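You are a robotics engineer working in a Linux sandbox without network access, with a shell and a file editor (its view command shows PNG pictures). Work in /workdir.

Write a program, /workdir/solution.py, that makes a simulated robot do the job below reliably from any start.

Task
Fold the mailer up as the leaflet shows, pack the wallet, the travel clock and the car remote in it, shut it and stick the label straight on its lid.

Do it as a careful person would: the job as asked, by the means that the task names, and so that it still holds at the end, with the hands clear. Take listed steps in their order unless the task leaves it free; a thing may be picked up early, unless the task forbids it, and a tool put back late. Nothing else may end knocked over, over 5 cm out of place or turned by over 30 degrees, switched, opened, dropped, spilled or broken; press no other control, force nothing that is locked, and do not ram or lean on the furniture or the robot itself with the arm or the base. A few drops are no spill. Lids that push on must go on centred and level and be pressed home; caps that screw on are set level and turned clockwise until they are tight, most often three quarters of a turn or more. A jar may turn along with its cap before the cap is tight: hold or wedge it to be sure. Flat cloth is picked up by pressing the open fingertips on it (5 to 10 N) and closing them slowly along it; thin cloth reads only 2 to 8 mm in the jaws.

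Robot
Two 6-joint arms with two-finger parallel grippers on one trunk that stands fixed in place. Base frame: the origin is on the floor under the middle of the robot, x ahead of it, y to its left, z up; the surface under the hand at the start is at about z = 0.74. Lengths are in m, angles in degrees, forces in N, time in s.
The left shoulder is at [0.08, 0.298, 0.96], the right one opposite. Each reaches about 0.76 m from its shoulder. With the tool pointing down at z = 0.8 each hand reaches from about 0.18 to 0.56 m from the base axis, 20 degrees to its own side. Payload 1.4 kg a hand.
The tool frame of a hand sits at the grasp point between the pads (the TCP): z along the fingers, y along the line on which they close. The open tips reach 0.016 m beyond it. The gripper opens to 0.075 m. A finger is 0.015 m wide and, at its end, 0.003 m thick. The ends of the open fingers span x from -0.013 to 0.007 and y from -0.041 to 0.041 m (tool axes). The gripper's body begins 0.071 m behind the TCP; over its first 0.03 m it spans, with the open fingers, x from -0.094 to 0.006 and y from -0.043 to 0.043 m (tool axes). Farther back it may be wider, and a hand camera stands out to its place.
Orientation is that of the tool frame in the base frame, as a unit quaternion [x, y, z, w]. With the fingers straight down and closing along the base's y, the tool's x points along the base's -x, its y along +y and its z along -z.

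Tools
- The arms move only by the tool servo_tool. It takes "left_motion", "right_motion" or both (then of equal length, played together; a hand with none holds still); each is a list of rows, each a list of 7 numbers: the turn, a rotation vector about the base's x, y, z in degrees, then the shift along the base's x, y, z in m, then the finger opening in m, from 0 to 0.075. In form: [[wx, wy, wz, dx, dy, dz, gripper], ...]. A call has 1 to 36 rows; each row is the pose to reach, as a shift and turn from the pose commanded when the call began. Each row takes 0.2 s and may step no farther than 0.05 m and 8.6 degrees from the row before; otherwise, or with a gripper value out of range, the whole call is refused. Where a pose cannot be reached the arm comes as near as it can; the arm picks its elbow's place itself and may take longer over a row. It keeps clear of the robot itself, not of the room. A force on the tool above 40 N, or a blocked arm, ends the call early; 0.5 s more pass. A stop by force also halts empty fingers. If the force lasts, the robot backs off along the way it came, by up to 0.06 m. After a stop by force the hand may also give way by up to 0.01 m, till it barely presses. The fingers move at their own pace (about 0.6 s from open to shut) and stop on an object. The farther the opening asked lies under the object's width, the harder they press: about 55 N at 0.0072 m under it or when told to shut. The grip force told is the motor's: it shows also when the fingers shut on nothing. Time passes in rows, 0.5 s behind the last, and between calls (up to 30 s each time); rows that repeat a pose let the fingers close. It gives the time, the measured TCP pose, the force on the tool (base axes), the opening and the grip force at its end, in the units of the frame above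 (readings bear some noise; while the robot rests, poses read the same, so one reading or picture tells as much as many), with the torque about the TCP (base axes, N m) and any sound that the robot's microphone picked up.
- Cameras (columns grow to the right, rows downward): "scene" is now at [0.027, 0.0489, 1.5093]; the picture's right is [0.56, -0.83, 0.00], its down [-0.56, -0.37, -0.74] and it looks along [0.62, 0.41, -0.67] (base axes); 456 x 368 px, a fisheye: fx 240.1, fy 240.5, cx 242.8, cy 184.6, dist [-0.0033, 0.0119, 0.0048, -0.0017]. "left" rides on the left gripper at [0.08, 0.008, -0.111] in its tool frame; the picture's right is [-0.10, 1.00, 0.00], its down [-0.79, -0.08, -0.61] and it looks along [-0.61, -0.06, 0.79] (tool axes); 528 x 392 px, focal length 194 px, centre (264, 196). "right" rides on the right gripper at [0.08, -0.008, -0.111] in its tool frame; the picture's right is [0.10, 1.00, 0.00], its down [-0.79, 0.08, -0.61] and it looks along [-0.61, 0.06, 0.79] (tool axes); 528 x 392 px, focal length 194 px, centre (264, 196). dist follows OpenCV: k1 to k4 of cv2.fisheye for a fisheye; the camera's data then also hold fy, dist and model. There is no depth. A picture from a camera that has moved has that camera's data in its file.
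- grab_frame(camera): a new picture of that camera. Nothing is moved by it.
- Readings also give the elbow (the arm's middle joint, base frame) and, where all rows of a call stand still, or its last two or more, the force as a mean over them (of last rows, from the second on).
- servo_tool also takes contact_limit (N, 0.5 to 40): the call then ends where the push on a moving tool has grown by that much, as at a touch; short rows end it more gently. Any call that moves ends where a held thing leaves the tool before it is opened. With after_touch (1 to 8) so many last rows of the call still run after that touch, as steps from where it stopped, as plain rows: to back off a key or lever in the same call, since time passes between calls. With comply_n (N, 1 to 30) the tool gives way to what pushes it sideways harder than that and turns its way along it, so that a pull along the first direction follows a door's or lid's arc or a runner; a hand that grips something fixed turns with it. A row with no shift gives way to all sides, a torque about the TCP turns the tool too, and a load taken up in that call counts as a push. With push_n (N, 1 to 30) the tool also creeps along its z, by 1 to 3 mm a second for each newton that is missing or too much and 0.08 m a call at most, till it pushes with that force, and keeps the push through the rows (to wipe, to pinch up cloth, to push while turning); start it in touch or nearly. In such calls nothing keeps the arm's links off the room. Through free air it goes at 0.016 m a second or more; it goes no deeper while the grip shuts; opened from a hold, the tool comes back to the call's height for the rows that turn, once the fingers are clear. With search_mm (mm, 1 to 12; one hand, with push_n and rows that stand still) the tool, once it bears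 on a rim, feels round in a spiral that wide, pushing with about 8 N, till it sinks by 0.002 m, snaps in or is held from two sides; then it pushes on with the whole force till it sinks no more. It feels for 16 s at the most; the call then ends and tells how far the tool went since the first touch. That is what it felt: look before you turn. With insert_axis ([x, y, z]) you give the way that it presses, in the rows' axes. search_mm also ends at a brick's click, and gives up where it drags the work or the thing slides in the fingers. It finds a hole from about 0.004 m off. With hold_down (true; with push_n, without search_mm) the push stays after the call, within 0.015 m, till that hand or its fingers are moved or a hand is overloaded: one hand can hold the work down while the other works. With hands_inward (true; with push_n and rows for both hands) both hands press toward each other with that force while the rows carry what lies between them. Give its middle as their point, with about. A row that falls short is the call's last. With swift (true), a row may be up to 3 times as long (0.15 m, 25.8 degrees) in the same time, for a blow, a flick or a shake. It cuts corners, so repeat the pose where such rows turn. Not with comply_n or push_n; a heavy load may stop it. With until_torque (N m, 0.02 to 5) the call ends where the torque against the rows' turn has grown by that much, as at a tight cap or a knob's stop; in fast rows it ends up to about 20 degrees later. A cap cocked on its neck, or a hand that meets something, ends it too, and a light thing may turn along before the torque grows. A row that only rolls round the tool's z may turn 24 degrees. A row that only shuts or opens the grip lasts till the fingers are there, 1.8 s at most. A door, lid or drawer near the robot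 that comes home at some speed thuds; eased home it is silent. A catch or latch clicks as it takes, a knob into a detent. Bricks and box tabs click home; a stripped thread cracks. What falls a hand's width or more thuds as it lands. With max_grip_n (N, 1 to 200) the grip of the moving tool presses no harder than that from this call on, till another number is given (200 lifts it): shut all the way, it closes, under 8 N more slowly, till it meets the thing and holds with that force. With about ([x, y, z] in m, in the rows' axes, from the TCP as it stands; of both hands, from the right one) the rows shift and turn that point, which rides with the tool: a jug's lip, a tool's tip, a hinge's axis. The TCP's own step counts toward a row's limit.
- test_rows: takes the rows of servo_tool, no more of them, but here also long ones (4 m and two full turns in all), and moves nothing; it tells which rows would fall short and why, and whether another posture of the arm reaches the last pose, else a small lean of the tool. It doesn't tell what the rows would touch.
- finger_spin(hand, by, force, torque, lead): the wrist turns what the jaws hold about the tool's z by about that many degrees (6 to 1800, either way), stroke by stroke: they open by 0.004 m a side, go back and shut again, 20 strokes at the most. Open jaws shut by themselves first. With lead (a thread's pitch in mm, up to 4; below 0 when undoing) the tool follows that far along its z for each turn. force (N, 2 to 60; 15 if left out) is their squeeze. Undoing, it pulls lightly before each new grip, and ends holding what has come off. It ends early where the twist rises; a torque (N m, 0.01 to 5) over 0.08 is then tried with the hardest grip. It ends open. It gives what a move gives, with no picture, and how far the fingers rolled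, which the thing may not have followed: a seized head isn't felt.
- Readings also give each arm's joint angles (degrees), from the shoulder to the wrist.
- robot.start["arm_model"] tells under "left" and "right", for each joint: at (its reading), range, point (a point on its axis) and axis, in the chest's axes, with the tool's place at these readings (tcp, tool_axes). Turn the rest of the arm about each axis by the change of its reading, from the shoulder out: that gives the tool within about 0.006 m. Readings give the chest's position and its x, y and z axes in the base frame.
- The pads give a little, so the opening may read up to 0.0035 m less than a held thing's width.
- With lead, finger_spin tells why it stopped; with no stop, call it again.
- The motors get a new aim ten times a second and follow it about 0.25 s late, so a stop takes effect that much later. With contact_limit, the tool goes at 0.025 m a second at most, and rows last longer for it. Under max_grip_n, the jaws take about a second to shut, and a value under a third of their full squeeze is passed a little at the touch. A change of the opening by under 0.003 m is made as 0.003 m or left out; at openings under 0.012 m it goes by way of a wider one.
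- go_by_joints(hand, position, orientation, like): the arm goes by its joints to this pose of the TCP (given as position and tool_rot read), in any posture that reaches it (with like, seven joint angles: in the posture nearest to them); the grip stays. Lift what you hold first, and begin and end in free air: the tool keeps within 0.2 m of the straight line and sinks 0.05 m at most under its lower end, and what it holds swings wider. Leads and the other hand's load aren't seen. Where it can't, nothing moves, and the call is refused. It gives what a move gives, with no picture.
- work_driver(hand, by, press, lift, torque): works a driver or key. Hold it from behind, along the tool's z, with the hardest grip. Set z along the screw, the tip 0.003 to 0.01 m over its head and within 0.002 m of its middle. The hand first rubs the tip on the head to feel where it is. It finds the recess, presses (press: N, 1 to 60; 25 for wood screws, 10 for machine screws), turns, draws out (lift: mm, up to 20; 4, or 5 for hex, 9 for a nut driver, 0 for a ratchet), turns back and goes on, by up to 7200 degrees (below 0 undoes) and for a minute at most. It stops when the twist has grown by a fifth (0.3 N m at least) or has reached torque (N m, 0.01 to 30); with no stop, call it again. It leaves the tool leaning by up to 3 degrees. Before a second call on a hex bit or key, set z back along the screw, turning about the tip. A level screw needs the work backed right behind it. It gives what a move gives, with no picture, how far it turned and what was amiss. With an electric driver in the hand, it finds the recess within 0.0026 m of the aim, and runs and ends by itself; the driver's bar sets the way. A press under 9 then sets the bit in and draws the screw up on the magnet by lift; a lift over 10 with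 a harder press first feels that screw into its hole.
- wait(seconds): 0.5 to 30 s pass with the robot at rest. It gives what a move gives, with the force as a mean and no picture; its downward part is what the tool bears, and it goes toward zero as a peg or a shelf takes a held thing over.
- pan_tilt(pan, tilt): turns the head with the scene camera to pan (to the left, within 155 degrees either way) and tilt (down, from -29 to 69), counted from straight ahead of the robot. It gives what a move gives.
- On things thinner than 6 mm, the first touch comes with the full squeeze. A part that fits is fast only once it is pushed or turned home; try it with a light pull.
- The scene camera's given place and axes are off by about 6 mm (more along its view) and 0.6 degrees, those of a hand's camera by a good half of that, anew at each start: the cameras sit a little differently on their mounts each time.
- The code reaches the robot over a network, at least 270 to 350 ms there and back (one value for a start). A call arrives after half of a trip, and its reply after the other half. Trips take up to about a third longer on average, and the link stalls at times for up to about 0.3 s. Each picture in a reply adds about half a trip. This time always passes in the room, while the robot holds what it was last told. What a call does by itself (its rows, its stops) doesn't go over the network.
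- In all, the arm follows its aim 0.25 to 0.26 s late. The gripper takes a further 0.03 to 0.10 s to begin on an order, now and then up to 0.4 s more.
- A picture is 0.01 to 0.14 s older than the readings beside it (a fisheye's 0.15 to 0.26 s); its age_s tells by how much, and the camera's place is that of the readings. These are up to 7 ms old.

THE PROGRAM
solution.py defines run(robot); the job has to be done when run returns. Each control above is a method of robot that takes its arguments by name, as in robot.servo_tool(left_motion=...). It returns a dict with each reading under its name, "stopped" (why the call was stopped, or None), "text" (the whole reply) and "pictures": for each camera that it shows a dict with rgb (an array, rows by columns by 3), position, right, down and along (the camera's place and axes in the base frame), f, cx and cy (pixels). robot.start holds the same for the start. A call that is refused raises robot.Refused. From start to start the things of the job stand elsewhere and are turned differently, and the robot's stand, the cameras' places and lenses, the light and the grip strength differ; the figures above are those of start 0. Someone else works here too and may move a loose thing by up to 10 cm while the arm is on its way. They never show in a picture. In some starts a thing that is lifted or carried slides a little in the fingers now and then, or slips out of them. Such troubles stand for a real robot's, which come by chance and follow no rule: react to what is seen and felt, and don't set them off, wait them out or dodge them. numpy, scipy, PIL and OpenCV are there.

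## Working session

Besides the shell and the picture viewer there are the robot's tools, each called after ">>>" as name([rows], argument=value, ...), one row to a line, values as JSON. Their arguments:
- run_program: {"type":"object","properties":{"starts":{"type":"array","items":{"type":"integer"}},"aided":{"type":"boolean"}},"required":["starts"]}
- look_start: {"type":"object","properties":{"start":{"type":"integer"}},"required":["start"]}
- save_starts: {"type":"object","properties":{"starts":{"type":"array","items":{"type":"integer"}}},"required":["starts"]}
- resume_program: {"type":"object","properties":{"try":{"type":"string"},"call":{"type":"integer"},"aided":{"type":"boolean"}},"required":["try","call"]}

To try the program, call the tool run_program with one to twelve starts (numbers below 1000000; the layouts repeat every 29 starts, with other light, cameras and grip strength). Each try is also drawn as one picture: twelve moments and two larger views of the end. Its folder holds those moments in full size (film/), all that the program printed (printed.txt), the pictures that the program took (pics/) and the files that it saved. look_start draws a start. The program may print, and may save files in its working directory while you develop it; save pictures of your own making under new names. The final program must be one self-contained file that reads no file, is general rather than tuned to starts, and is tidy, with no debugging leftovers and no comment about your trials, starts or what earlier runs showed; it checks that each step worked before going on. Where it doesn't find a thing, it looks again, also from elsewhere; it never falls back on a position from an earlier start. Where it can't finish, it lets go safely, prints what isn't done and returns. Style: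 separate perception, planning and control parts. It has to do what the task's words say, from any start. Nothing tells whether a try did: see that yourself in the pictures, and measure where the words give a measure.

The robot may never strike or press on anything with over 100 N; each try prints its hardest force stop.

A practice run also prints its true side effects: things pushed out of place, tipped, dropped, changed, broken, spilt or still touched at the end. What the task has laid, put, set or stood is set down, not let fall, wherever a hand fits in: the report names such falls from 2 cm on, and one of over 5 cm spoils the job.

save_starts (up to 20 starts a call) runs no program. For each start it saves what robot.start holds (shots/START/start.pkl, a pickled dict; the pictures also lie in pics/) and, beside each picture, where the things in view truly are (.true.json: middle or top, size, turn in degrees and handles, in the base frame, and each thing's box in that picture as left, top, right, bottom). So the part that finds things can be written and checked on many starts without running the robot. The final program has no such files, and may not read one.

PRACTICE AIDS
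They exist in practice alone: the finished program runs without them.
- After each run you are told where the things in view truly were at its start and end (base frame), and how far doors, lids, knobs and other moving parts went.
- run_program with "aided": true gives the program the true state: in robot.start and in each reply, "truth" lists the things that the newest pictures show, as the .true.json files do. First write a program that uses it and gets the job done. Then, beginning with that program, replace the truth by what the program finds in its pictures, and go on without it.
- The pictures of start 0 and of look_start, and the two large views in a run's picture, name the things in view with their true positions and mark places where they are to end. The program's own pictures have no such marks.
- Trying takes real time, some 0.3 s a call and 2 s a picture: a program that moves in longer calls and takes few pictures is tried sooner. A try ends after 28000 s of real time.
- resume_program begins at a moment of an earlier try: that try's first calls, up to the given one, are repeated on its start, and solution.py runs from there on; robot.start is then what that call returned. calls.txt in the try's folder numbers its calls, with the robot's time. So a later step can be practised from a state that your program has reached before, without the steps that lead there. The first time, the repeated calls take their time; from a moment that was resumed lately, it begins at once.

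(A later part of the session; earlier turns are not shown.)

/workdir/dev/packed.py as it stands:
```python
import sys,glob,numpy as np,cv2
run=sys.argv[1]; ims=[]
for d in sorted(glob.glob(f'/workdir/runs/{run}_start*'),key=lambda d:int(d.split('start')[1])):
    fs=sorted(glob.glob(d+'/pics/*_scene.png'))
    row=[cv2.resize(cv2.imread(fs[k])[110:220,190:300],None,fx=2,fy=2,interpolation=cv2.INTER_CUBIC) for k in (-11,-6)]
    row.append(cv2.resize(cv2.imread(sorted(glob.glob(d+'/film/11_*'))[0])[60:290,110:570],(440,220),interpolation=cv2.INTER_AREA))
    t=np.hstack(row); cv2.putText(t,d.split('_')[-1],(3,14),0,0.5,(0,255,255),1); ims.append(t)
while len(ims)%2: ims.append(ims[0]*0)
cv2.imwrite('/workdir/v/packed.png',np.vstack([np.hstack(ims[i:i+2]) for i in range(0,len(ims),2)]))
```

>>> run_program(starts=[99,108,109,110,111,112,113,114,115,116,117,118], aided=false)

```text
start 99: the program ran to its end; ended at 1487 s after 496 calls; force stops 0; side effects: none; picture: runs/130_start99/film.png
truly, at the start (base frame, m): mailer middle [0.394, 0.194, 0.741], turned -98.0 degrees; wallet middle [0.461, 0.493, 0.748], turned -46.0 degrees; mailer inside top [0.398, 0.193, 0.743], turned -98.0 degrees; travel clock middle [0.608, 0.614, 0.748], turned 142.0 degrees; car remote middle [0.65, -0.072, 0.748], turned -148.0 degrees; label middle [0.522, -0.246, 0.815], turned -95.0 degrees; label feeder middle [0.57, -0.251, 0.777], turned -95.0 degrees; mailer left inner wall middle [0.423, 0.402, 0.741], turned to -0.0 degrees (shut 90.0, open 0.0); mailer left front ear middle [0.328, 0.321, 0.741], turned to -0.0 degrees (shut 90.0, open 0.0); mailer left wall top middle [0.418, 0.365, 0.741], turned to -0.0 degrees (shut 90.0, open 0.0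); mailer left outer wall middle [0.412, 0.326, 0.741], turned to -0.0 degrees (shut 90.0, open 0.0); mailer right inner wall middle [0.364, -0.015, 0.741], turned to -0.0 degrees (shut 90.0, open 0.0)
truly, at the end (base frame, m): label middle [0.417, -0.008, 0.812], turned -89.0 degrees
truly, parts that move: mailer left inner wall turns from 90 (shut) to 0 (open) degrees: -0 at the start, -0 to 127.6 on the way, 90 at the end; mailer left front ear turns from 90 (shut) to 0 (open) degrees: -0 at the start, -8.2 to 144.6 on the way, 89.4 at the end; mailer left wall top turns from 90 (shut) to 0 (open) degrees: -0 at the start, -0 to 89.7 on the way, 89.5 at the end; mailer left outer wall turns from 90 (shut) to 0 (open) degrees: -0 at the start, -0 to 90.4 on the way, 89.6 at the end; mailer right inner wall turns from 90 (shut) to 0 (open) degrees: -0 at the start, -0 to 128.4 on the way, 88.3 at the end; mailer front wall turns from 90 (shut) to 0 (open) degrees: 0 at the start, 0 to 140.4 on the way, 89.3 at the end; mailer right front ear turns from 90 (shut) to 0 (open) degrees: -0 at the start, -8.2 to 155.8 on the way, 89.4 at the end; mailer right outer wall turns from 90 (shut) to 0 (open) degrees: -0 at the start, -0.1 to 90.3 on the way, 89.6 at the end
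The mailer is packed and shut. Its label lies within 2 degrees of straight.

start 108: the program ran to its end; ended at 1409 s after 489 calls; force stops 0; side effects: none; picture: runs/130_start108/film.png
truly, at the start (base frame, m): mailer middle [0.467, 0.098, 0.741], turned -88.0 degrees; wallet middle [0.315, 0.351, 0.748], turned 119.0 degrees; mailer inside top [0.471, 0.098, 0.743], turned -88.0 degrees; travel clock middle [0.507, 0.482, 0.748], turned 170.0 degrees; car remote middle [0.388, -0.239, 0.748], turned 50.0 degrees; label middle [0.574, -0.328, 0.815], turned -94.0 degrees; mailer left front ear middle [0.38, 0.212, 0.741], turned to -0.0 degrees (shut 90.0, open 0.0); mailer right front ear middle [0.388, -0.021, 0.741], turned to -0.0 degrees (shut 90.0, open 0.0); mailer left outer wall middle [0.462, 0.232, 0.741], turned to -0.0 degrees (shut 90.0, open 0.0); mailer front wall middle [0.382, 0.095, 0.741], turned to 0.0 degrees (shut 90.0, open 0.0); mailer left wall top middle [0.46, 0.271, 0.741], turned to -0.0 degrees (shut 90.0, open 0.0); mailer left inner wall middle [0.459, 0.309, 0.741], turned to -0.0 degrees (shut 90.0, open 0.0); mailer right inner wall middle [0.474, -0.112, 0.741], turned to -0.0 degrees (shut 90.0, open 0.0); mailer right wall top middle [0.473, -0.074, 0.741], turned to -0.0 degrees (shut 90.0, open 0.0); mailer right outer wall middle [0.471, -0.036, 0.741], turned to -0.0 degrees (shut 90.0, open 0.0); mailer left back ear middle [0.545, 0.218, 0.741], turned to 0.0 degrees (shut 90.0, open 0.0)
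truly, at the end (base frame, m): label middle [0.414, -0.024, 0.812], turned -86.0 degrees
truly, parts that move: mailer left front ear turns from 90 (shut) to 0 (open) degrees: -0 at the start, -10.5 to 141.1 on the way, 89.4 at the end; mailer right front ear turns from 90 (shut) to 0 (open) degrees: -0 at the start, -10.5 to 156.3 on the way, 89.4 at the end; mailer left outer wall turns from 90 (shut) to 0 (open) degrees: -0 at the start, -1.2 to 90.4 on the way, 89.6 at the end; mailer front wall turns from 90 (shut) to 0 (open) degrees: 0 at the start, 0 to 141.5 on the way, 89.3 at the end; mailer left wall top turns from 90 (shut) to 0 (open) degrees: -0 at the start, -0 to 89.9 on the way, 89.5 at the end; mailer left inner wall turns from 90 (shut) to 0 (open) degrees: -0 at the start, -0 to 134 on the way, 89.9 at the end; mailer right inner wall turns from 90 (shut) to 0 (open) degrees: -0 at the start, -0 to 129.3 on the way, 90 at the end; mailer right wall top turns from 90 (shut) to 0 (open) degrees: -0 at the start, -0.6 to 89.9 on the way, 89.4 at the end
The mailer is packed and shut. Its label lies within 1 degrees of straight.

start 109: the program ran to its end; ended at 1460 s after 491 calls; force stops 0; side effects: none; picture: runs/130_start109/film.png
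truly, at the start (base frame, m): mailer middle [0.434, 0.084, 0.741], turned -119.0 degrees; wallet middle [0.286, 0.39, 0.748], turned 62.0 degrees; mailer inside top [0.438, 0.082, 0.743], turned -119.0 degrees; travel clock middle [0.415, 0.42, 0.748], turned 62.0 degrees; car remote middle [0.271, -0.224, 0.748], turned 132.0 degrees; label middle [0.571, -0.322, 0.815], turned -54.0 degrees; mailer left front ear middle [0.419, 0.226, 0.741], turned to -0.0 degrees (shut 90.0, open 0.0); mailer front wall middle [0.361, 0.125, 0.741], turned to 0.0 degrees (shut 90.0, open 0.0); mailer right inner wall middle [0.331, -0.1, 0.741], turned to -0.0 degrees (shut 90.0, open 0.0); mailer right wall top middle [0.35, -0.067, 0.741], turned to -0.0 degrees (shut 90.0, open 0.0); mailer right outer wall middle [0.369, -0.033, 0.741], turned to -0.0 degrees (shut 90.0, open 0.0); mailer left outer wall middle [0.5, 0.201, 0.741], turned to -0.0 degrees (shut 90.0, open 0.0); mailer right front ear middle [0.305, 0.023, 0.741], turned to -0.0 degrees (shut 90.0, open 0.0); mailer right back ear middle [0.45, -0.058, 0.741], turned to 0.0 degrees (shut 90.0, open 0.0); mailer left wall top middle [0.519, 0.235, 0.741], turned to -0.0 degrees (shut 90.0, open 0.0); mailer left inner wall middle [0.538, 0.268, 0.741], turned to -0.0 degrees (shut 90.0, open 0.0)
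truly, at the end (base frame, m): label middle [0.419, -0.039, 0.812], turned -85.0 degrees
truly, parts that move: mailer left front ear turns from 90 (shut) to 0 (open) degrees: -0 at the start, -11.4 to 142.6 on the way, 89.4 at the end; mailer front wall turns from 90 (shut) to 0 (open) degrees: 0 at the start, 0 to 142 on the way, 89.3 at the end; mailer right inner wall turns from 90 (shut) to 0 (open) degrees: -0 at the start, -0 to 125.4 on the way, 89.7 at the end; mailer right wall top turns from 90 (shut) to 0 (open) degrees: -0 at the start, -0.6 to 90.2 on the way, 89.8 at the end; mailer right outer wall turns from 90 (shut) to 0 (open) degrees: -0 at the start, -0.1 to 90.3 on the way, 89.6 at the end; mailer left outer wall turns from 90 (shut) to 0 (open) degrees: -0 at the start, -0.3 to 90.4 on the way, 89.6 at the end; mailer right front ear turns from 90 (shut) to 0 (open) degrees: -0 at the start, -11.4 to 153.3 on the way, 89.4 at the end; mailer right back ear turns from 90 (shut) to 0 (open) degrees: 0 at the start, -5.3 to 155.7 on the way, 89.4 at the end
The mailer is packed and shut. Its label lies within 1 degrees of straight.

start 110: the program ran to its end; ended at 1421 s after 493 calls; force stops 0; side effects: none; picture: runs/130_start110/film.png
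truly, at the start (base frame, m): mailer middle [0.382, 0.198, 0.741], turned -90.0 degrees; wallet middle [0.332, 0.569, 0.748], turned 2.0 degrees; mailer inside top [0.386, 0.198, 0.743], turned -90.0 degrees; travel clock middle [0.485, 0.479, 0.748], turned 43.0 degrees; car remote middle [0.245, -0.163, 0.748], turned 33.0 degrees; label middle [0.469, -0.274, 0.815], turned -67.0 degrees; mailer left front ear middle [0.3, 0.315, 0.741], turned to -0.0 degrees (shut 90.0, open 0.0); mailer right front ear middle [0.299, 0.082, 0.741], turned to -0.0 degrees (shut 90.0, open 0.0); mailer right wall top middle [0.382, 0.026, 0.741], turned to -0.0 degrees (shut 90.0, open 0.0); mailer right inner wall middle [0.382, -0.012, 0.741], turned to -0.0 degrees (shut 90.0, open 0.0); mailer right outer wall middle [0.382, 0.064, 0.741], turned to -0.0 degrees (shut 90.0, open 0.0); mailer left outer wall middle [0.383, 0.332, 0.741], turned to -0.0 degrees (shut 90.0, open 0.0); mailer left wall top middle [0.383, 0.371, 0.741], turned to -0.0 degrees (shut 90.0, open 0.0); mailer left inner wall middle [0.383, 0.409, 0.741], turned to -0.0 degrees (shut 90.0, open 0.0); mailer front wall middle [0.298, 0.199, 0.741], turned to 0.0 degrees (shut 90.0, open 0.0); mailer right back ear middle [0.465, 0.082, 0.741], turned to 0.0 degrees (shut 90.0, open 0.0)
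truly, at the end (base frame, m): label middle [0.421, 0.021, 0.812], turned -87.0 degrees
truly, parts that move: mailer left front ear turns from 90 (shut) to 0 (open) degrees: -0 at the start, -9 to 137.9 on the way, 89.4 at the end; mailer right front ear turns from 90 (shut) to 0 (open) degrees: -0 at the start, -9 to 155.6 on the way, 89.4 at the end; mailer right wall top turns from 90 (shut) to 0 (open) degrees: -0 at the start, -0.8 to 90.1 on the way, 89.5 at the end; mailer right inner wall turns from 90 (shut) to 0 (open) degrees: -0 at the start, -0 to 126.5 on the way, 89.9 at the end; mailer right outer wall turns from 90 (shut) to 0 (open) degrees: -0 at the start, -0.1 to 90.3 on the way, 89.6 at the end; mailer left outer wall turns from 90 (shut) to 0 (open) degrees: -0 at the start, -0.1 to 90.4 on the way, 89.6 at the end; mailer left wall top turns from 90 (shut) to 0 (open) degrees: -0 at the start, -0 to 90.2 on the way, 89.8 at the end; mailer left inner wall turns from 90 (shut) to 0 (open) degrees: -0 at the start, -0 to 133.9 on the way, 89.6 at the end
The mailer is packed and shut. Its label lies within 2 degrees of straight.

start 111: the program ran to its end; ended at 1521 s after 531 calls; force stops 0; side effects: none; picture: runs/130_start111/film.png
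truly, at the start (base frame, m): mailer middle [0.374, 0.117, 0.741], turned -120.0 degrees; wallet middle [0.507, 0.495, 0.748], turned 130.0 degrees; mailer inside top [0.377, 0.115, 0.743], turned -120.0 degrees; travel clock middle [0.589, 0.369, 0.748], turned 86.0 degrees; car remote middle [0.569, -0.093, 0.751], turned 52.0 degrees; label middle [0.609, -0.213, 0.815], turned -125.0 degrees; label feeder middle [0.648, -0.24, 0.777], turned -125.0 degrees; mailer left front ear middle [0.361, 0.259, 0.742], turned to -0.0 degrees (shut 90.0, open 0.0); mailer left inner wall middle [0.48, 0.299, 0.741], turned to -0.0 degrees (shut 90.0, open 0.0); mailer right lid wing middle [0.46, -0.065, 0.741], turned to 0.0 degrees (shut 90.0, open 0.0); mailer left outer wall middle [0.441, 0.233, 0.741], turned to -0.0 degrees (shut 90.0, open 0.0); mailer right inner wall middle [0.267, -0.065, 0.741], turned to -0.0 degrees (shut 90.0, open 0.0); mailer front wall middle [0.301, 0.159, 0.741], turned to -0.0 degrees (shut 90.0, open 0.0)
truly, at the end (base frame, m): label middle [0.419, 0.019, 0.812], turned -88.0 degrees
truly, parts that move: mailer left front ear turns from 90 (shut) to 0 (open) degrees: -0 at the start, -12.9 to 136.9 on the way, 89.4 at the end; mailer left inner wall turns from 90 (shut) to 0 (open) degrees: -0 at the start, -0 to 133.9 on the way, 89.4 at the end; mailer right lid wing turns from 90 (shut) to 0 (open) degrees: 0 at the start, 0 to 159.1 on the way, 89.2 at the end; mailer left outer wall turns from 90 (shut) to 0 (open) degrees: -0 at the start, -1.7 to 90.4 on the way, 89.6 at the end; mailer right inner wall turns from 90 (shut) to 0 (open) degrees: -0 at the start, -0 to 127 on the way, 89.3 at the end; mailer front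 wall turns from 90 (shut) to 0 (open) degrees: -0 at the start, -0 to 142.7 on the way, 89.3 at the end; mailer right outer wall turns from 90 (shut) to 0 (open) degrees: 0 at the start, -0.3 to 90.3 on the way, 89.6 at the end; mailer right front ear turns from 90 (shut) to 0 (open) degrees: -0 at the start, -12.9 to 154.6 on the way, 89.4 at the end
Interrupted: stopped in row 9 (right hand): the held thing left the tool; the commanded pose is now the measured one.
Interrupted: stopped in row 6 (right hand): the held thing left the tool; the commanded pose is now the measured one.
The mailer is packed and shut. Its label lies within 1 degrees of straight.

start 112: the program ran to its end; ended at 1435 s after 495 calls; force stops 0; side effects: none; picture: runs/130_start112/film.png
truly, at the start (base frame, m): mailer middle [0.497, 0.1, 0.741], turned -3.0 degrees; wallet middle [0.357, 0.412, 0.748], turned 67.0 degrees; mailer inside top [0.497, 0.104, 0.743], turned -3.0 degrees; travel clock middle [0.502, 0.56, 0.748], turned -80.0 degrees; car remote middle [0.456, -0.109, 0.748], turned 41.0 degrees; label middle [0.455, -0.386, 0.815], turned -92.0 degrees; mailer left back ear middle [0.384, 0.189, 0.741], turned to 0.0 degrees (shut 90.0, open 0.0); mailer left lid wing middle [0.392, 0.272, 0.741], turned to 0.0 degrees (shut 90.0, open 0.0); mailer left outer wall middle [0.363, 0.107, 0.741], turned to -0.0 degrees (shut 90.0, open 0.0); mailer left wall top middle [0.324, 0.108, 0.741], turned to -0.0 degrees (shut 90.0, open 0.0); mailer back wall middle [0.501, 0.185, 0.741], turned to -0.0 degrees (shut 90.0, open 0.0); mailer lid middle [0.504, 0.268, 0.741], turned to -0.0 degrees (shut 90.0, open 0.0); mailer left inner wall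 middle [0.286, 0.11, 0.741], turned to -0.0 degrees (shut 90.0, open 0.0); label feeder middle [0.503, -0.387, 0.777], turned -92.0 degrees; mailer tuck flap middle [0.508, 0.347, 0.741], turned to -0.0 degrees (shut 90.0, open 0.0); mailer left front ear middle [0.377, 0.023, 0.741], turned to -0.0 degrees (shut 90.0, open 0.0)
truly, at the end (base frame, m): label middle [0.411, -0.022, 0.812], turned -86.0 degrees; label feeder middle [0.503, -0.387, 0.777], turned -92.0 degrees
truly, parts that move: mailer left back ear turns from 90 (shut) to 0 (open) degrees: 0 at the start, -1.3 to 153.2 on the way, 89.4 at the end; mailer left lid wing turns from 90 (shut) to 0 (open) degrees: 0 at the start, -1.2 to 156.6 on the way, 89.2 at the end; mailer left outer wall turns from 90 (shut) to 0 (open) degrees: -0 at the start, -0.9 to 90.3 on the way, 89.6 at the end; mailer left wall top turns from 90 (shut) to 0 (open) degrees: -0 at the start, -0 to 90.2 on the way, 89.9 at the end; mailer back wall turns from 90 (shut) to 0 (open) degrees: -0 at the start, -0 to 91.1 on the way, 91.1 at the end; mailer lid turns from 90 (shut) to 0 (open) degrees: -0 at the start, -1.4 to 91.5 on the way, 91.3 at the end; mailer left inner wall turns from 90 (shut) to 0 (open) degrees: -0 at the start, -0 to 131.7 on the way, 89.5 at the end; mailer tuck flap turns from 90 (shut) to 0 (open) degrees: -0 at the start, -2.5 to 143.5 on the way, 88.4 at the end
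The mailer is packed and shut. Its label lies within 1 degrees of straight.

start 113: the program ran to its end; ended at 1529 s after 517 calls; force stops 0; side effects: none; picture: runs/130_start113/film.png
truly, at the start (base frame, m): mailer middle [0.457, 0.09, 0.741], turned -136.0 degrees; wallet middle [0.366, 0.34, 0.748], turned 91.0 degrees; mailer inside top [0.46, 0.087, 0.743], turned -136.0 degrees; travel clock middle [0.459, 0.412, 0.748], turned -40.0 degrees; car remote middle [0.384, -0.2, 0.748], turned -41.0 degrees; label middle [0.643, -0.36, 0.815], turned -70.0 degrees; mailer front wall middle [0.398, 0.15, 0.741], turned to 0.0 degrees (shut 90.0, open 0.0); mailer right front ear middle [0.316, 0.067, 0.741], turned to -0.0 degrees (shut 90.0, open 0.0); mailer left front ear middle [0.483, 0.23, 0.741], turned to -0.0 degrees (shut 90.0, open 0.0); mailer right outer wall middle [0.362, -0.004, 0.741], turned to -0.0 degrees (shut 90.0, open 0.0); mailer left outer wall middle [0.553, 0.183, 0.741], turned to -0.0 degrees (shut 90.0, open 0.0); mailer right wall top middle [0.334, -0.031, 0.741], turned to -0.0 degrees (shut 90.0, open 0.0); mailer back wall middle [0.517, 0.029, 0.741], turned to -0.0 degrees (shut 90.0, open 0.0); mailer left wall top middle [0.581, 0.211, 0.741], turned to -0.0 degrees (shut 90.0, open 0.0); mailer right back ear middle [0.432, -0.051, 0.741], turned to 0.0 degrees (shut 90.0, open 0.0); mailer right inner wall middle [0.307, -0.058, 0.741], turned to -0.0 degrees (shut 90.0, open 0.0)
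truly, at the end (base frame, m): label middle [0.421, -0.023, 0.812], turned -87.0 degrees
truly, parts that move: mailer front wall turns from 90 (shut) to 0 (open) degrees: 0 at the start, 0 to 142.2 on the way, 89.3 at the end; mailer right front ear turns from 90 (shut) to 0 (open) degrees: -0 at the start, -11.9 to 153.6 on the way, 89.4 at the end; mailer left front ear turns from 90 (shut) to 0 (open) degrees: -0 at the start, -1.1 to 162.1 on the way, 89.4 at the end; mailer right outer wall turns from 90 (shut) to 0 (open) degrees: -0 at the start, -0.1 to 90.3 on the way, 89.6 at the end; mailer left outer wall turns from 90 (shut) to 0 (open) degrees: -0 at the start, -0.6 to 90.4 on the way, 89.6 at the end; mailer right wall top turns from 90 (shut) to 0 (open) degrees: -0 at the start, -0.8 to 90.6 on the way, 90.2 at the end; mailer back wall turns from 90 (shut) to 0 (open) degrees: -0 at the start, -0 to 91.1 on the way, 91.1 at the end; mailer left wall top turns from 90 (shut) to 0 (open) degrees: -0 at the start, -0 to 90.7 on the way, 90.3 at the end
The mailer is packed and shut. Its label lies within 1 degrees of straight.

start 114: the program ran to its end; ended at 1452 s after 482 calls; force stops 0; side effects: none; picture: runs/130_start114/film.png
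truly, at the start (base frame, m): mailer middle [0.389, 0.134, 0.741], turned -117.0 degrees; wallet middle [0.441, 0.476, 0.748], turned -125.0 degrees; mailer inside top [0.392, 0.132, 0.743], turned -117.0 degrees; travel clock middle [0.579, 0.385, 0.748], turned -90.0 degrees; car remote middle [0.663, -0.064, 0.748], turned -139.0 degrees; label middle [0.583, -0.244, 0.815], turned -101.0 degrees; mailer left front ear middle [0.367, 0.276, 0.741], turned to -0.0 degrees (shut 90.0, open 0.0); mailer left inner wall middle [0.483, 0.323, 0.741], turned to -0.0 degrees (shut 90.0, open 0.0); label feeder middle [0.63, -0.253, 0.777], turned -101.0 degrees; mailer right inner wall middle [0.294, -0.054, 0.741], turned to -0.0 degrees (shut 90.0, open 0.0); mailer left wall top middle [0.466, 0.289, 0.741], turned to -0.0 degrees (shut 90.0, open 0.0); mailer left outer wall middle [0.449, 0.254, 0.741], turned to -0.0 degrees (shut 90.0, open 0.0)
truly, at the end (base frame, m): label middle [0.428, -0.005, 0.812], turned -87.0 degrees
truly, parts that move: mailer left front ear turns from 90 (shut) to 0 (open) degrees: -0 at the start, -14.3 to 135.7 on the way, 89.4 at the end; mailer left inner wall turns from 90 (shut) to 0 (open) degrees: -0 at the start, -0 to 134.4 on the way, 88.7 at the end; mailer right inner wall turns from 90 (shut) to 0 (open) degrees: -0 at the start, -0 to 125 on the way, 89.5 at the end; mailer left wall top turns from 90 (shut) to 0 (open) degrees: -0 at the start, -0 to 91 on the way, 90.7 at the end; mailer left outer wall turns from 90 (shut) to 0 (open) degrees: -0 at the start, -0.8 to 90.4 on the way, 89.6 at the end; mailer front wall turns from 90 (shut) to 0 (open) degrees: 0 at the start, 0 to 143.3 on the way, 89.3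 at the end; mailer right outer wall turns from 90 (shut) to 0 (open) degrees: -0 at the start, -0.7 to 90.4 on the way, 89.6 at the end; mailer right front ear turns from 90 (shut) to 0 (open) degrees: -0 at the start, -14.3 to 156.3 on the way, 89.4 at the end
The mailer is packed and shut. Its label lies within 1 degrees of straight.

start 115: the program ran to its end; ended at 1520 s after 507 calls; force stops 0; side effects: none; picture: runs/130_start115/film.png
truly, at the start (base frame, m): mailer middle [0.339, 0.063, 0.741], turned -127.0 degrees; wallet middle [0.56, 0.194, 0.748], turned -97.0 degrees; mailer inside top [0.342, 0.061, 0.743], turned -127.0 degrees; travel clock middle [0.407, 0.375, 0.748], turned 45.0 degrees; car remote middle [0.401, -0.26, 0.748], turned -104.0 degrees; label middle [0.542, -0.422, 0.815], turned -120.0 degrees; mailer right back ear middle [0.336, -0.08, 0.741], turned to 0.0 degrees (shut 90.0, open 0.0); mailer right wall top middle [0.236, -0.075, 0.741], turned to -0.0 degrees (shut 90.0, open 0.0); mailer right inner wall middle [0.213, -0.106, 0.741], turned to -0.0 degrees (shut 90.0, open 0.0); mailer right outer wall middle [0.259, -0.044, 0.741], turned to -0.0 degrees (shut 90.0, open 0.0); mailer right lid wing middle [0.405, -0.127, 0.741], turned to 0.0 degrees (shut 90.0, open 0.0); mailer back wall middle [0.407, 0.013, 0.741], turned to -0.0 degrees (shut 90.0, open 0.0); mailer front wall middle [0.271, 0.113, 0.741], turned to 0.0 degrees (shut 90.0, open 0.0); mailer right front ear middle [0.203, 0.019, 0.741], turned to -0.0 degrees (shut 90.0, open 0.0); mailer lid middle [0.473, -0.037, 0.741], turned to -0.0 degrees (shut 90.0, open 0.0); mailer left front ear middle [0.342, 0.206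, 0.741], turned to -0.0 degrees (shut 90.0, open 0.0)
truly, at the end (base frame, m): label middle [0.425, -0.007, 0.812], turned -87.0 degrees
truly, parts that move: mailer right back ear turns from 90 (shut) to 0 (open) degrees: 0 at the start, -5.4 to 156.7 on the way, 89.4 at the end; mailer right wall top turns from 90 (shut) to 0 (open) degrees: -0 at the start, -0.1 to 90.2 on the way, 89.9 at the end; mailer right inner wall turns from 90 (shut) to 0 (open) degrees: -0 at the start, -0 to 126.2 on the way, 89.6 at the end; mailer right outer wall turns from 90 (shut) to 0 (open) degrees: -0 at the start, -1.6 to 90.3 on the way, 89.6 at the end; mailer right lid wing turns from 90 (shut) to 0 (open) degrees: 0 at the start, 0 to 156.8 on the way, 89.2 at the end; mailer back wall turns from 90 (shut) to 0 (open) degrees: -0 at the start, -0 to 91.1 on the way, 91.1 at the end; mailer front wall turns from 90 (shut) to 0 (open) degrees: 0 at the start, 0 to 143.1 on the way, 89.3 at the end; mailer right front ear turns from 90 (shut) to 0 (open) degrees: -0 at the start, -13.9 to 154.3 on the way, 89.4 at the end
The mailer is packed and shut. Its label lies within 1 degrees of straight.

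start 116: the program ran to its end; ended at 1581 s after 532 calls; force stops 0; side effects: none; picture: runs/130_start116/film.png
truly, at the start (base frame, m): mailer middle [0.415, 0.146, 0.741], turned 22.0 degrees; wallet middle [0.37, 0.535, 0.748], turned -57.0 degrees; mailer inside top [0.414, 0.15, 0.743], turned 22.0 degrees; travel clock middle [0.541, 0.518, 0.748], turned -55.0 degrees; car remote middle [0.407, -0.11, 0.748], turned 50.0 degrees; label middle [0.441, -0.235, 0.815], turned -90.0 degrees; mailer left front ear middle [0.337, 0.026, 0.741], turned to -0.0 degrees (shut 90.0, open 0.0); mailer left lid wing middle [0.249, 0.259, 0.741], turned to 0.0 degrees (shut 90.0, open 0.0); mailer lid middle [0.353, 0.302, 0.741], turned to -0.0 degrees (shut 90.0, open 0.0); mailer tuck flap middle [0.324, 0.375, 0.741], turned to -0.0 degrees (shut 90.0, open 0.0); mailer left wall top middle [0.254, 0.082, 0.741], turned to -0.0 degrees (shut 90.0, open 0.0); mailer left inner wall middle [0.219, 0.068, 0.741], turned to -0.0 degrees (shut 90.0, open 0.0); mailer left outer wall middle [0.291, 0.096, 0.741], turned to -0.0 degrees (shut 90.0, open 0.0); mailer back wall middle [0.384, 0.225, 0.741], turned to -0.0 degrees (shut 90.0, open 0.0); mailer left back ear middle [0.276, 0.18, 0.741], turned to 0.0 degrees (shut 90.0, open 0.0); mailer right lid wing middle [0.459, 0.342, 0.741], turned to 0.0 degrees (shut 90.0, open 0.0)
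truly, at the end (base frame, m): label middle [0.427, 0.016, 0.812], turned -86.0 degrees
truly, parts that move: mailer left front ear turns from 90 (shut) to 0 (open) degrees: -0 at the start, -12.4 to 138.2 on the way, 89.4 at the end; mailer left lid wing turns from 90 (shut) to 0 (open) degrees: 0 at the start, -1.4 to 153.6 on the way, 89.2 at the end; mailer lid turns from 90 (shut) to 0 (open) degrees: -0 at the start, -1.5 to 91.5 on the way, 91.4 at the end; mailer tuck flap turns from 90 (shut) to 0 (open) degrees: -0 at the start, -1.3 to 144 on the way, 88.3 at the end; mailer left wall top turns from 90 (shut) to 0 (open) degrees: -0 at the start, -0 to 90.7 on the way, 90.4 at the end; mailer left inner wall turns from 90 (shut) to 0 (open) degrees: -0 at the start, -0 to 133.3 on the way, 89 at the end; mailer left outer wall turns from 90 (shut) to 0 (open) degrees: -0 at the start, -0.6 to 90.4 on the way, 89.6 at the end; mailer back wall turns from 90 (shut) to 0 (open) degrees: -0 at the start, -0 to 91.1 on the way, 91.1 at the end
The mailer is packed and shut. Its label lies within 1 degrees of straight.

start 117: the program ran to its end; ended at 1503 s after 515 calls; force stops 0; side effects: none; picture: runs/130_start117/film.png
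truly, at the start (base frame, m): mailer middle [0.449, 0.007, 0.741], turned -132.0 degrees; wallet middle [0.358, 0.34, 0.748], turned 89.0 degrees; mailer inside top [0.452, 0.005, 0.743], turned -132.0 degrees; travel clock middle [0.296, 0.175, 0.748], turned 55.0 degrees; car remote middle [0.411, -0.285, 0.748], turned 38.0 degrees; label middle [0.351, -0.435, 0.815], turned -96.0 degrees; mailer right inner wall middle [0.309, -0.15, 0.741], turned to -0.0 degrees (shut 90.0, open 0.0); mailer right wall top middle [0.334, -0.122, 0.741], turned to -0.0 degrees (shut 90.0, open 0.0); mailer right outer wall middle [0.36, -0.093, 0.741], turned to -0.0 degrees (shut 90.0, open 0.0); mailer front wall middle [0.386, 0.063, 0.741], turned to 0.0 degrees (shut 90.0, open 0.0); mailer right front ear middle [0.31, -0.025, 0.741], turned to -0.0 degrees (shut 90.0, open 0.0); mailer right back ear middle [0.434, -0.135, 0.741], turned to 0.0 degrees (shut 90.0, open 0.0); mailer left front ear middle [0.464, 0.15, 0.741], turned to -0.0 degrees (shut 90.0, open 0.0); mailer right lid wing middle [0.498, -0.188, 0.741], turned to 0.0 degrees (shut 90.0, open 0.0); mailer back wall middle [0.512, -0.049, 0.741], turned to -0.0 degrees (shut 90.0, open 0.0); mailer left outer wall middle [0.538, 0.108, 0.741], turned to -0.0 degrees (shut 90.0, open 0.0)
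truly, at the end (base frame, m): label middle [0.421, -0.005, 0.812], turned -87.0 degrees; label feeder middle [0.398, -0.44, 0.777], turned -96.0 degrees
truly, parts that move: mailer right inner wall turns from 90 (shut) to 0 (open) degrees: -0 at the start, -0 to 129.5 on the way, 89.5 at the end; mailer right wall top turns from 90 (shut) to 0 (open) degrees: -0 at the start, -0.3 to 90.3 on the way, 89.9 at the end; mailer right outer wall turns from 90 (shut) to 0 (open) degrees: -0 at the start, -1.7 to 90.3 on the way, 89.6 at the end; mailer front wall turns from 90 (shut) to 0 (open) degrees: 0 at the start, 0 to 143.7 on the way, 89.3 at the end; mailer right front ear turns from 90 (shut) to 0 (open) degrees: -0 at the start, -15.3 to 155.4 on the way, 89.4 at the end; mailer right back ear turns from 90 (shut) to 0 (open) degrees: 0 at the start, -6.2 to 156.8 on the way, 89.4 at the end; mailer left front ear turns from 90 (shut) to 0 (open) degrees: -0 at the start, -15.3 to 162.5 on the way, 89.4 at the end; mailer right lid wing turns from 90 (shut) to 0 (open) degrees: 0 at the start, 0 to 154.5 on the way, 89.2 at the end
The mailer is packed and shut. Its label lies within 1 degrees of straight.

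start 118: the program ran to its end; ended at 1523 s after 507 calls; force stops 0; side effects: none; picture: runs/130_start118/film.png
truly, at the start (base frame, m): mailer middle [0.375, -0.074, 0.741], turned -39.0 degrees; wallet middle [0.307, 0.388, 0.748], turned -1.0 degrees; mailer inside top [0.378, -0.071, 0.743], turned -39.0 degrees; travel clock middle [0.523, 0.28, 0.748], turned 6.0 degrees; car remote middle [0.256, -0.52, 0.748], turned 117.0 degrees; label middle [0.463, -0.438, 0.815], turned -95.0 degrees; mailer right front ear middle [0.412, -0.212, 0.741], turned to -0.0 degrees (shut 90.0, open 0.0); mailer front wall middle [0.322, -0.139, 0.741], turned to 0.0 degrees (shut 90.0, open 0.0); mailer right outer wall middle [0.479, -0.159, 0.741], turned to -0.0 degrees (shut 90.0, open 0.0); mailer right wall top middle [0.509, -0.184, 0.741], turned to -0.0 degrees (shut 90.0, open 0.0); mailer right inner wall middle [0.538, -0.208, 0.741], turned to -0.0 degrees (shut 90.0, open 0.0); mailer left front ear middle [0.233, -0.064, 0.741], turned to -0.0 degrees (shut 90.0, open 0.0); label feeder middle [0.51, -0.442, 0.777], turned -95.0 degrees; mailer right back ear middle [0.518, -0.084, 0.741], turned to 0.0 degrees (shut 90.0, open 0.0); mailer back wall middle [0.429, -0.008, 0.741], turned to -0.0 degrees (shut 90.0, open 0.0); mailer left lid wing middle [0.394, 0.126, 0.741], turned to 0.0 degrees (shut 90.0, open 0.0)
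truly, at the end (base frame, m): label middle [0.42, -0.002, 0.812], turned -87.0 degrees; label feeder middle [0.51, -0.442, 0.777], turned -95.0 degrees
truly, parts that move: mailer right front ear turns from 90 (shut) to 0 (open) degrees: -0 at the start, -16.9 to 153.8 on the way, 89.4 at the end; mailer front wall turns from 90 (shut) to 0 (open) degrees: 0 at the start, 0 to 144.1 on the way, 89.3 at the end; mailer right outer wall turns from 90 (shut) to 0 (open) degrees: -0 at the start, -0.7 to 90.3 on the way, 89.6 at the end; mailer right wall top turns from 90 (shut) to 0 (open) degrees: -0 at the start, -0.5 to 90.7 on the way, 90.4 at the end; mailer right inner wall turns from 90 (shut) to 0 (open) degrees: -0 at the start, -0 to 127 on the way, 89 at the end; mailer left front ear turns from 90 (shut) to 0 (open) degrees: -0 at the start, -16.9 to 153.6 on the way, 89.4 at the end; mailer right back ear turns from 90 (shut) to 0 (open) degrees: 0 at the start, -6.6 to 157 on the way, 89.4 at the end; mailer back wall turns from 90 (shut) to 0 (open) degrees: -0 at the start, -0 to 91.1 on the way, 91.1 at the end
Interrupted: stopped in row 4 (left hand): the held thing left the tool; the commanded pose is now the measured one.
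The mailer is packed and shut. Its label lies within 1 degrees of straight.
```

```bash
cd /workdir; python dev/packed.py 130; cat > dev/seq.py <<'E'
import sys,glob
# consecutive single hand pictures (close-ups) per try
for d in sorted(glob.glob(f'/workdir/runs/{sys.argv[1]}_start*'),key=lambda d:int(d.split('start')[1])):
    P={int(f.split('/')[-1][:3]):f.split('_')[-1][0] for f in glob.glob(d+'/pics/*.png') if '/000' not in f}
    print(d.split('/')[-1],' '.join(f'{n}{c}' for n,c in sorted(P.items()) if c!='s' and n>66 and n-1 not in P and n+1 not in P))
E
python dev/seq.py 130; python dev/seq.py 129;  python dev/seq.py 128
```

```text
130_start99 75l 82l 93r 382r 385r 401l 416l 489r 492r
130_start108 75r 375r 378r 393l 408l 482r 485r
130_start109 364r 380r 395l 410l 483r 486r
130_start110 365r 381r 396l 411l 485r 488r
130_start111 88r 94r 396r 399r 417r 432l 448l 522r 525r
130_start112 73r 385r 400l 415l 489r 492r
130_start113 75l 82l 93r 408r 423l 438l 510r 513r
130_start114 72l 78l 89r 96r 385r 400l 415l 475r 478r
130_start115 84r 95l 413r 428l 443l 503r 506r
130_start116 73l 79l 90r 434r 449l 465l 523r 526r
130_start117 77l 88r 99l 423r 438l 453l 512r 515r
130_start118 380r 396r 411l 428l 431l 446l 504r 507r
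129_start96 76l 84l 90l 101r 418r 433l 448l 525r 528r
129_start97 72l 78l 89l 408r 424r 443l 459l 474l 489l 560r 563r
129_start98 76l 84l 95r 407r 423r 438l 453l 524r 527r
129_start99 75l 82l 93l 104r 409r 413r 417r 421r 425r 437r 453l 468l 532r 535r
129_start100 75l 81l 92r 99r 394r 409l 425l 500r 503r
129_start101 88l 402r 417l 432l 505r 508r
129_start102 74r 80r 91l 102l 411r 426l 441l 514r 517r
129_start103 82r 90r 384r 399l 415l 431l 505r 508r
129_start104 73l 429r 447r 462l 477l 564r 567r
129_start105 405r 421r 436l 451l 522r 525r
129_start106 367r 383r 398l 413l 486r 489r
129_start107 75l 81l 92r 404r 419l 434l 509r 512r
128_start84 77l 88r 401r 416l 431l 504r 507r
128_start85 74l 80l 91r 98r 393r 408l 423l 485r 488r
128_start86 89r 100l 409r 424l 439l 512r 515r
128_start87 74r 421r 436l 454l 469l 541r 544r
128_start88 76l 87l 112r 403r 418l 433l 492r 495r
128_start89 374r 380r 396r 411l 427l 486r 489r
128_start90 74l 388r 404l 420l 435l 493r 496r
128_start91 74r 80r 380r 395l 410l 417l 422l 438l 511r 514r
128_start92 383r 399r 414l 429l 501r 504r
128_start93 91l 102r 444r 459l 474l 545r 548r
128_start94 410r 426r 441l 457l 473l 546r 549r
128_start95 75l 81l 426r 441l 456l 513r 516r
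```

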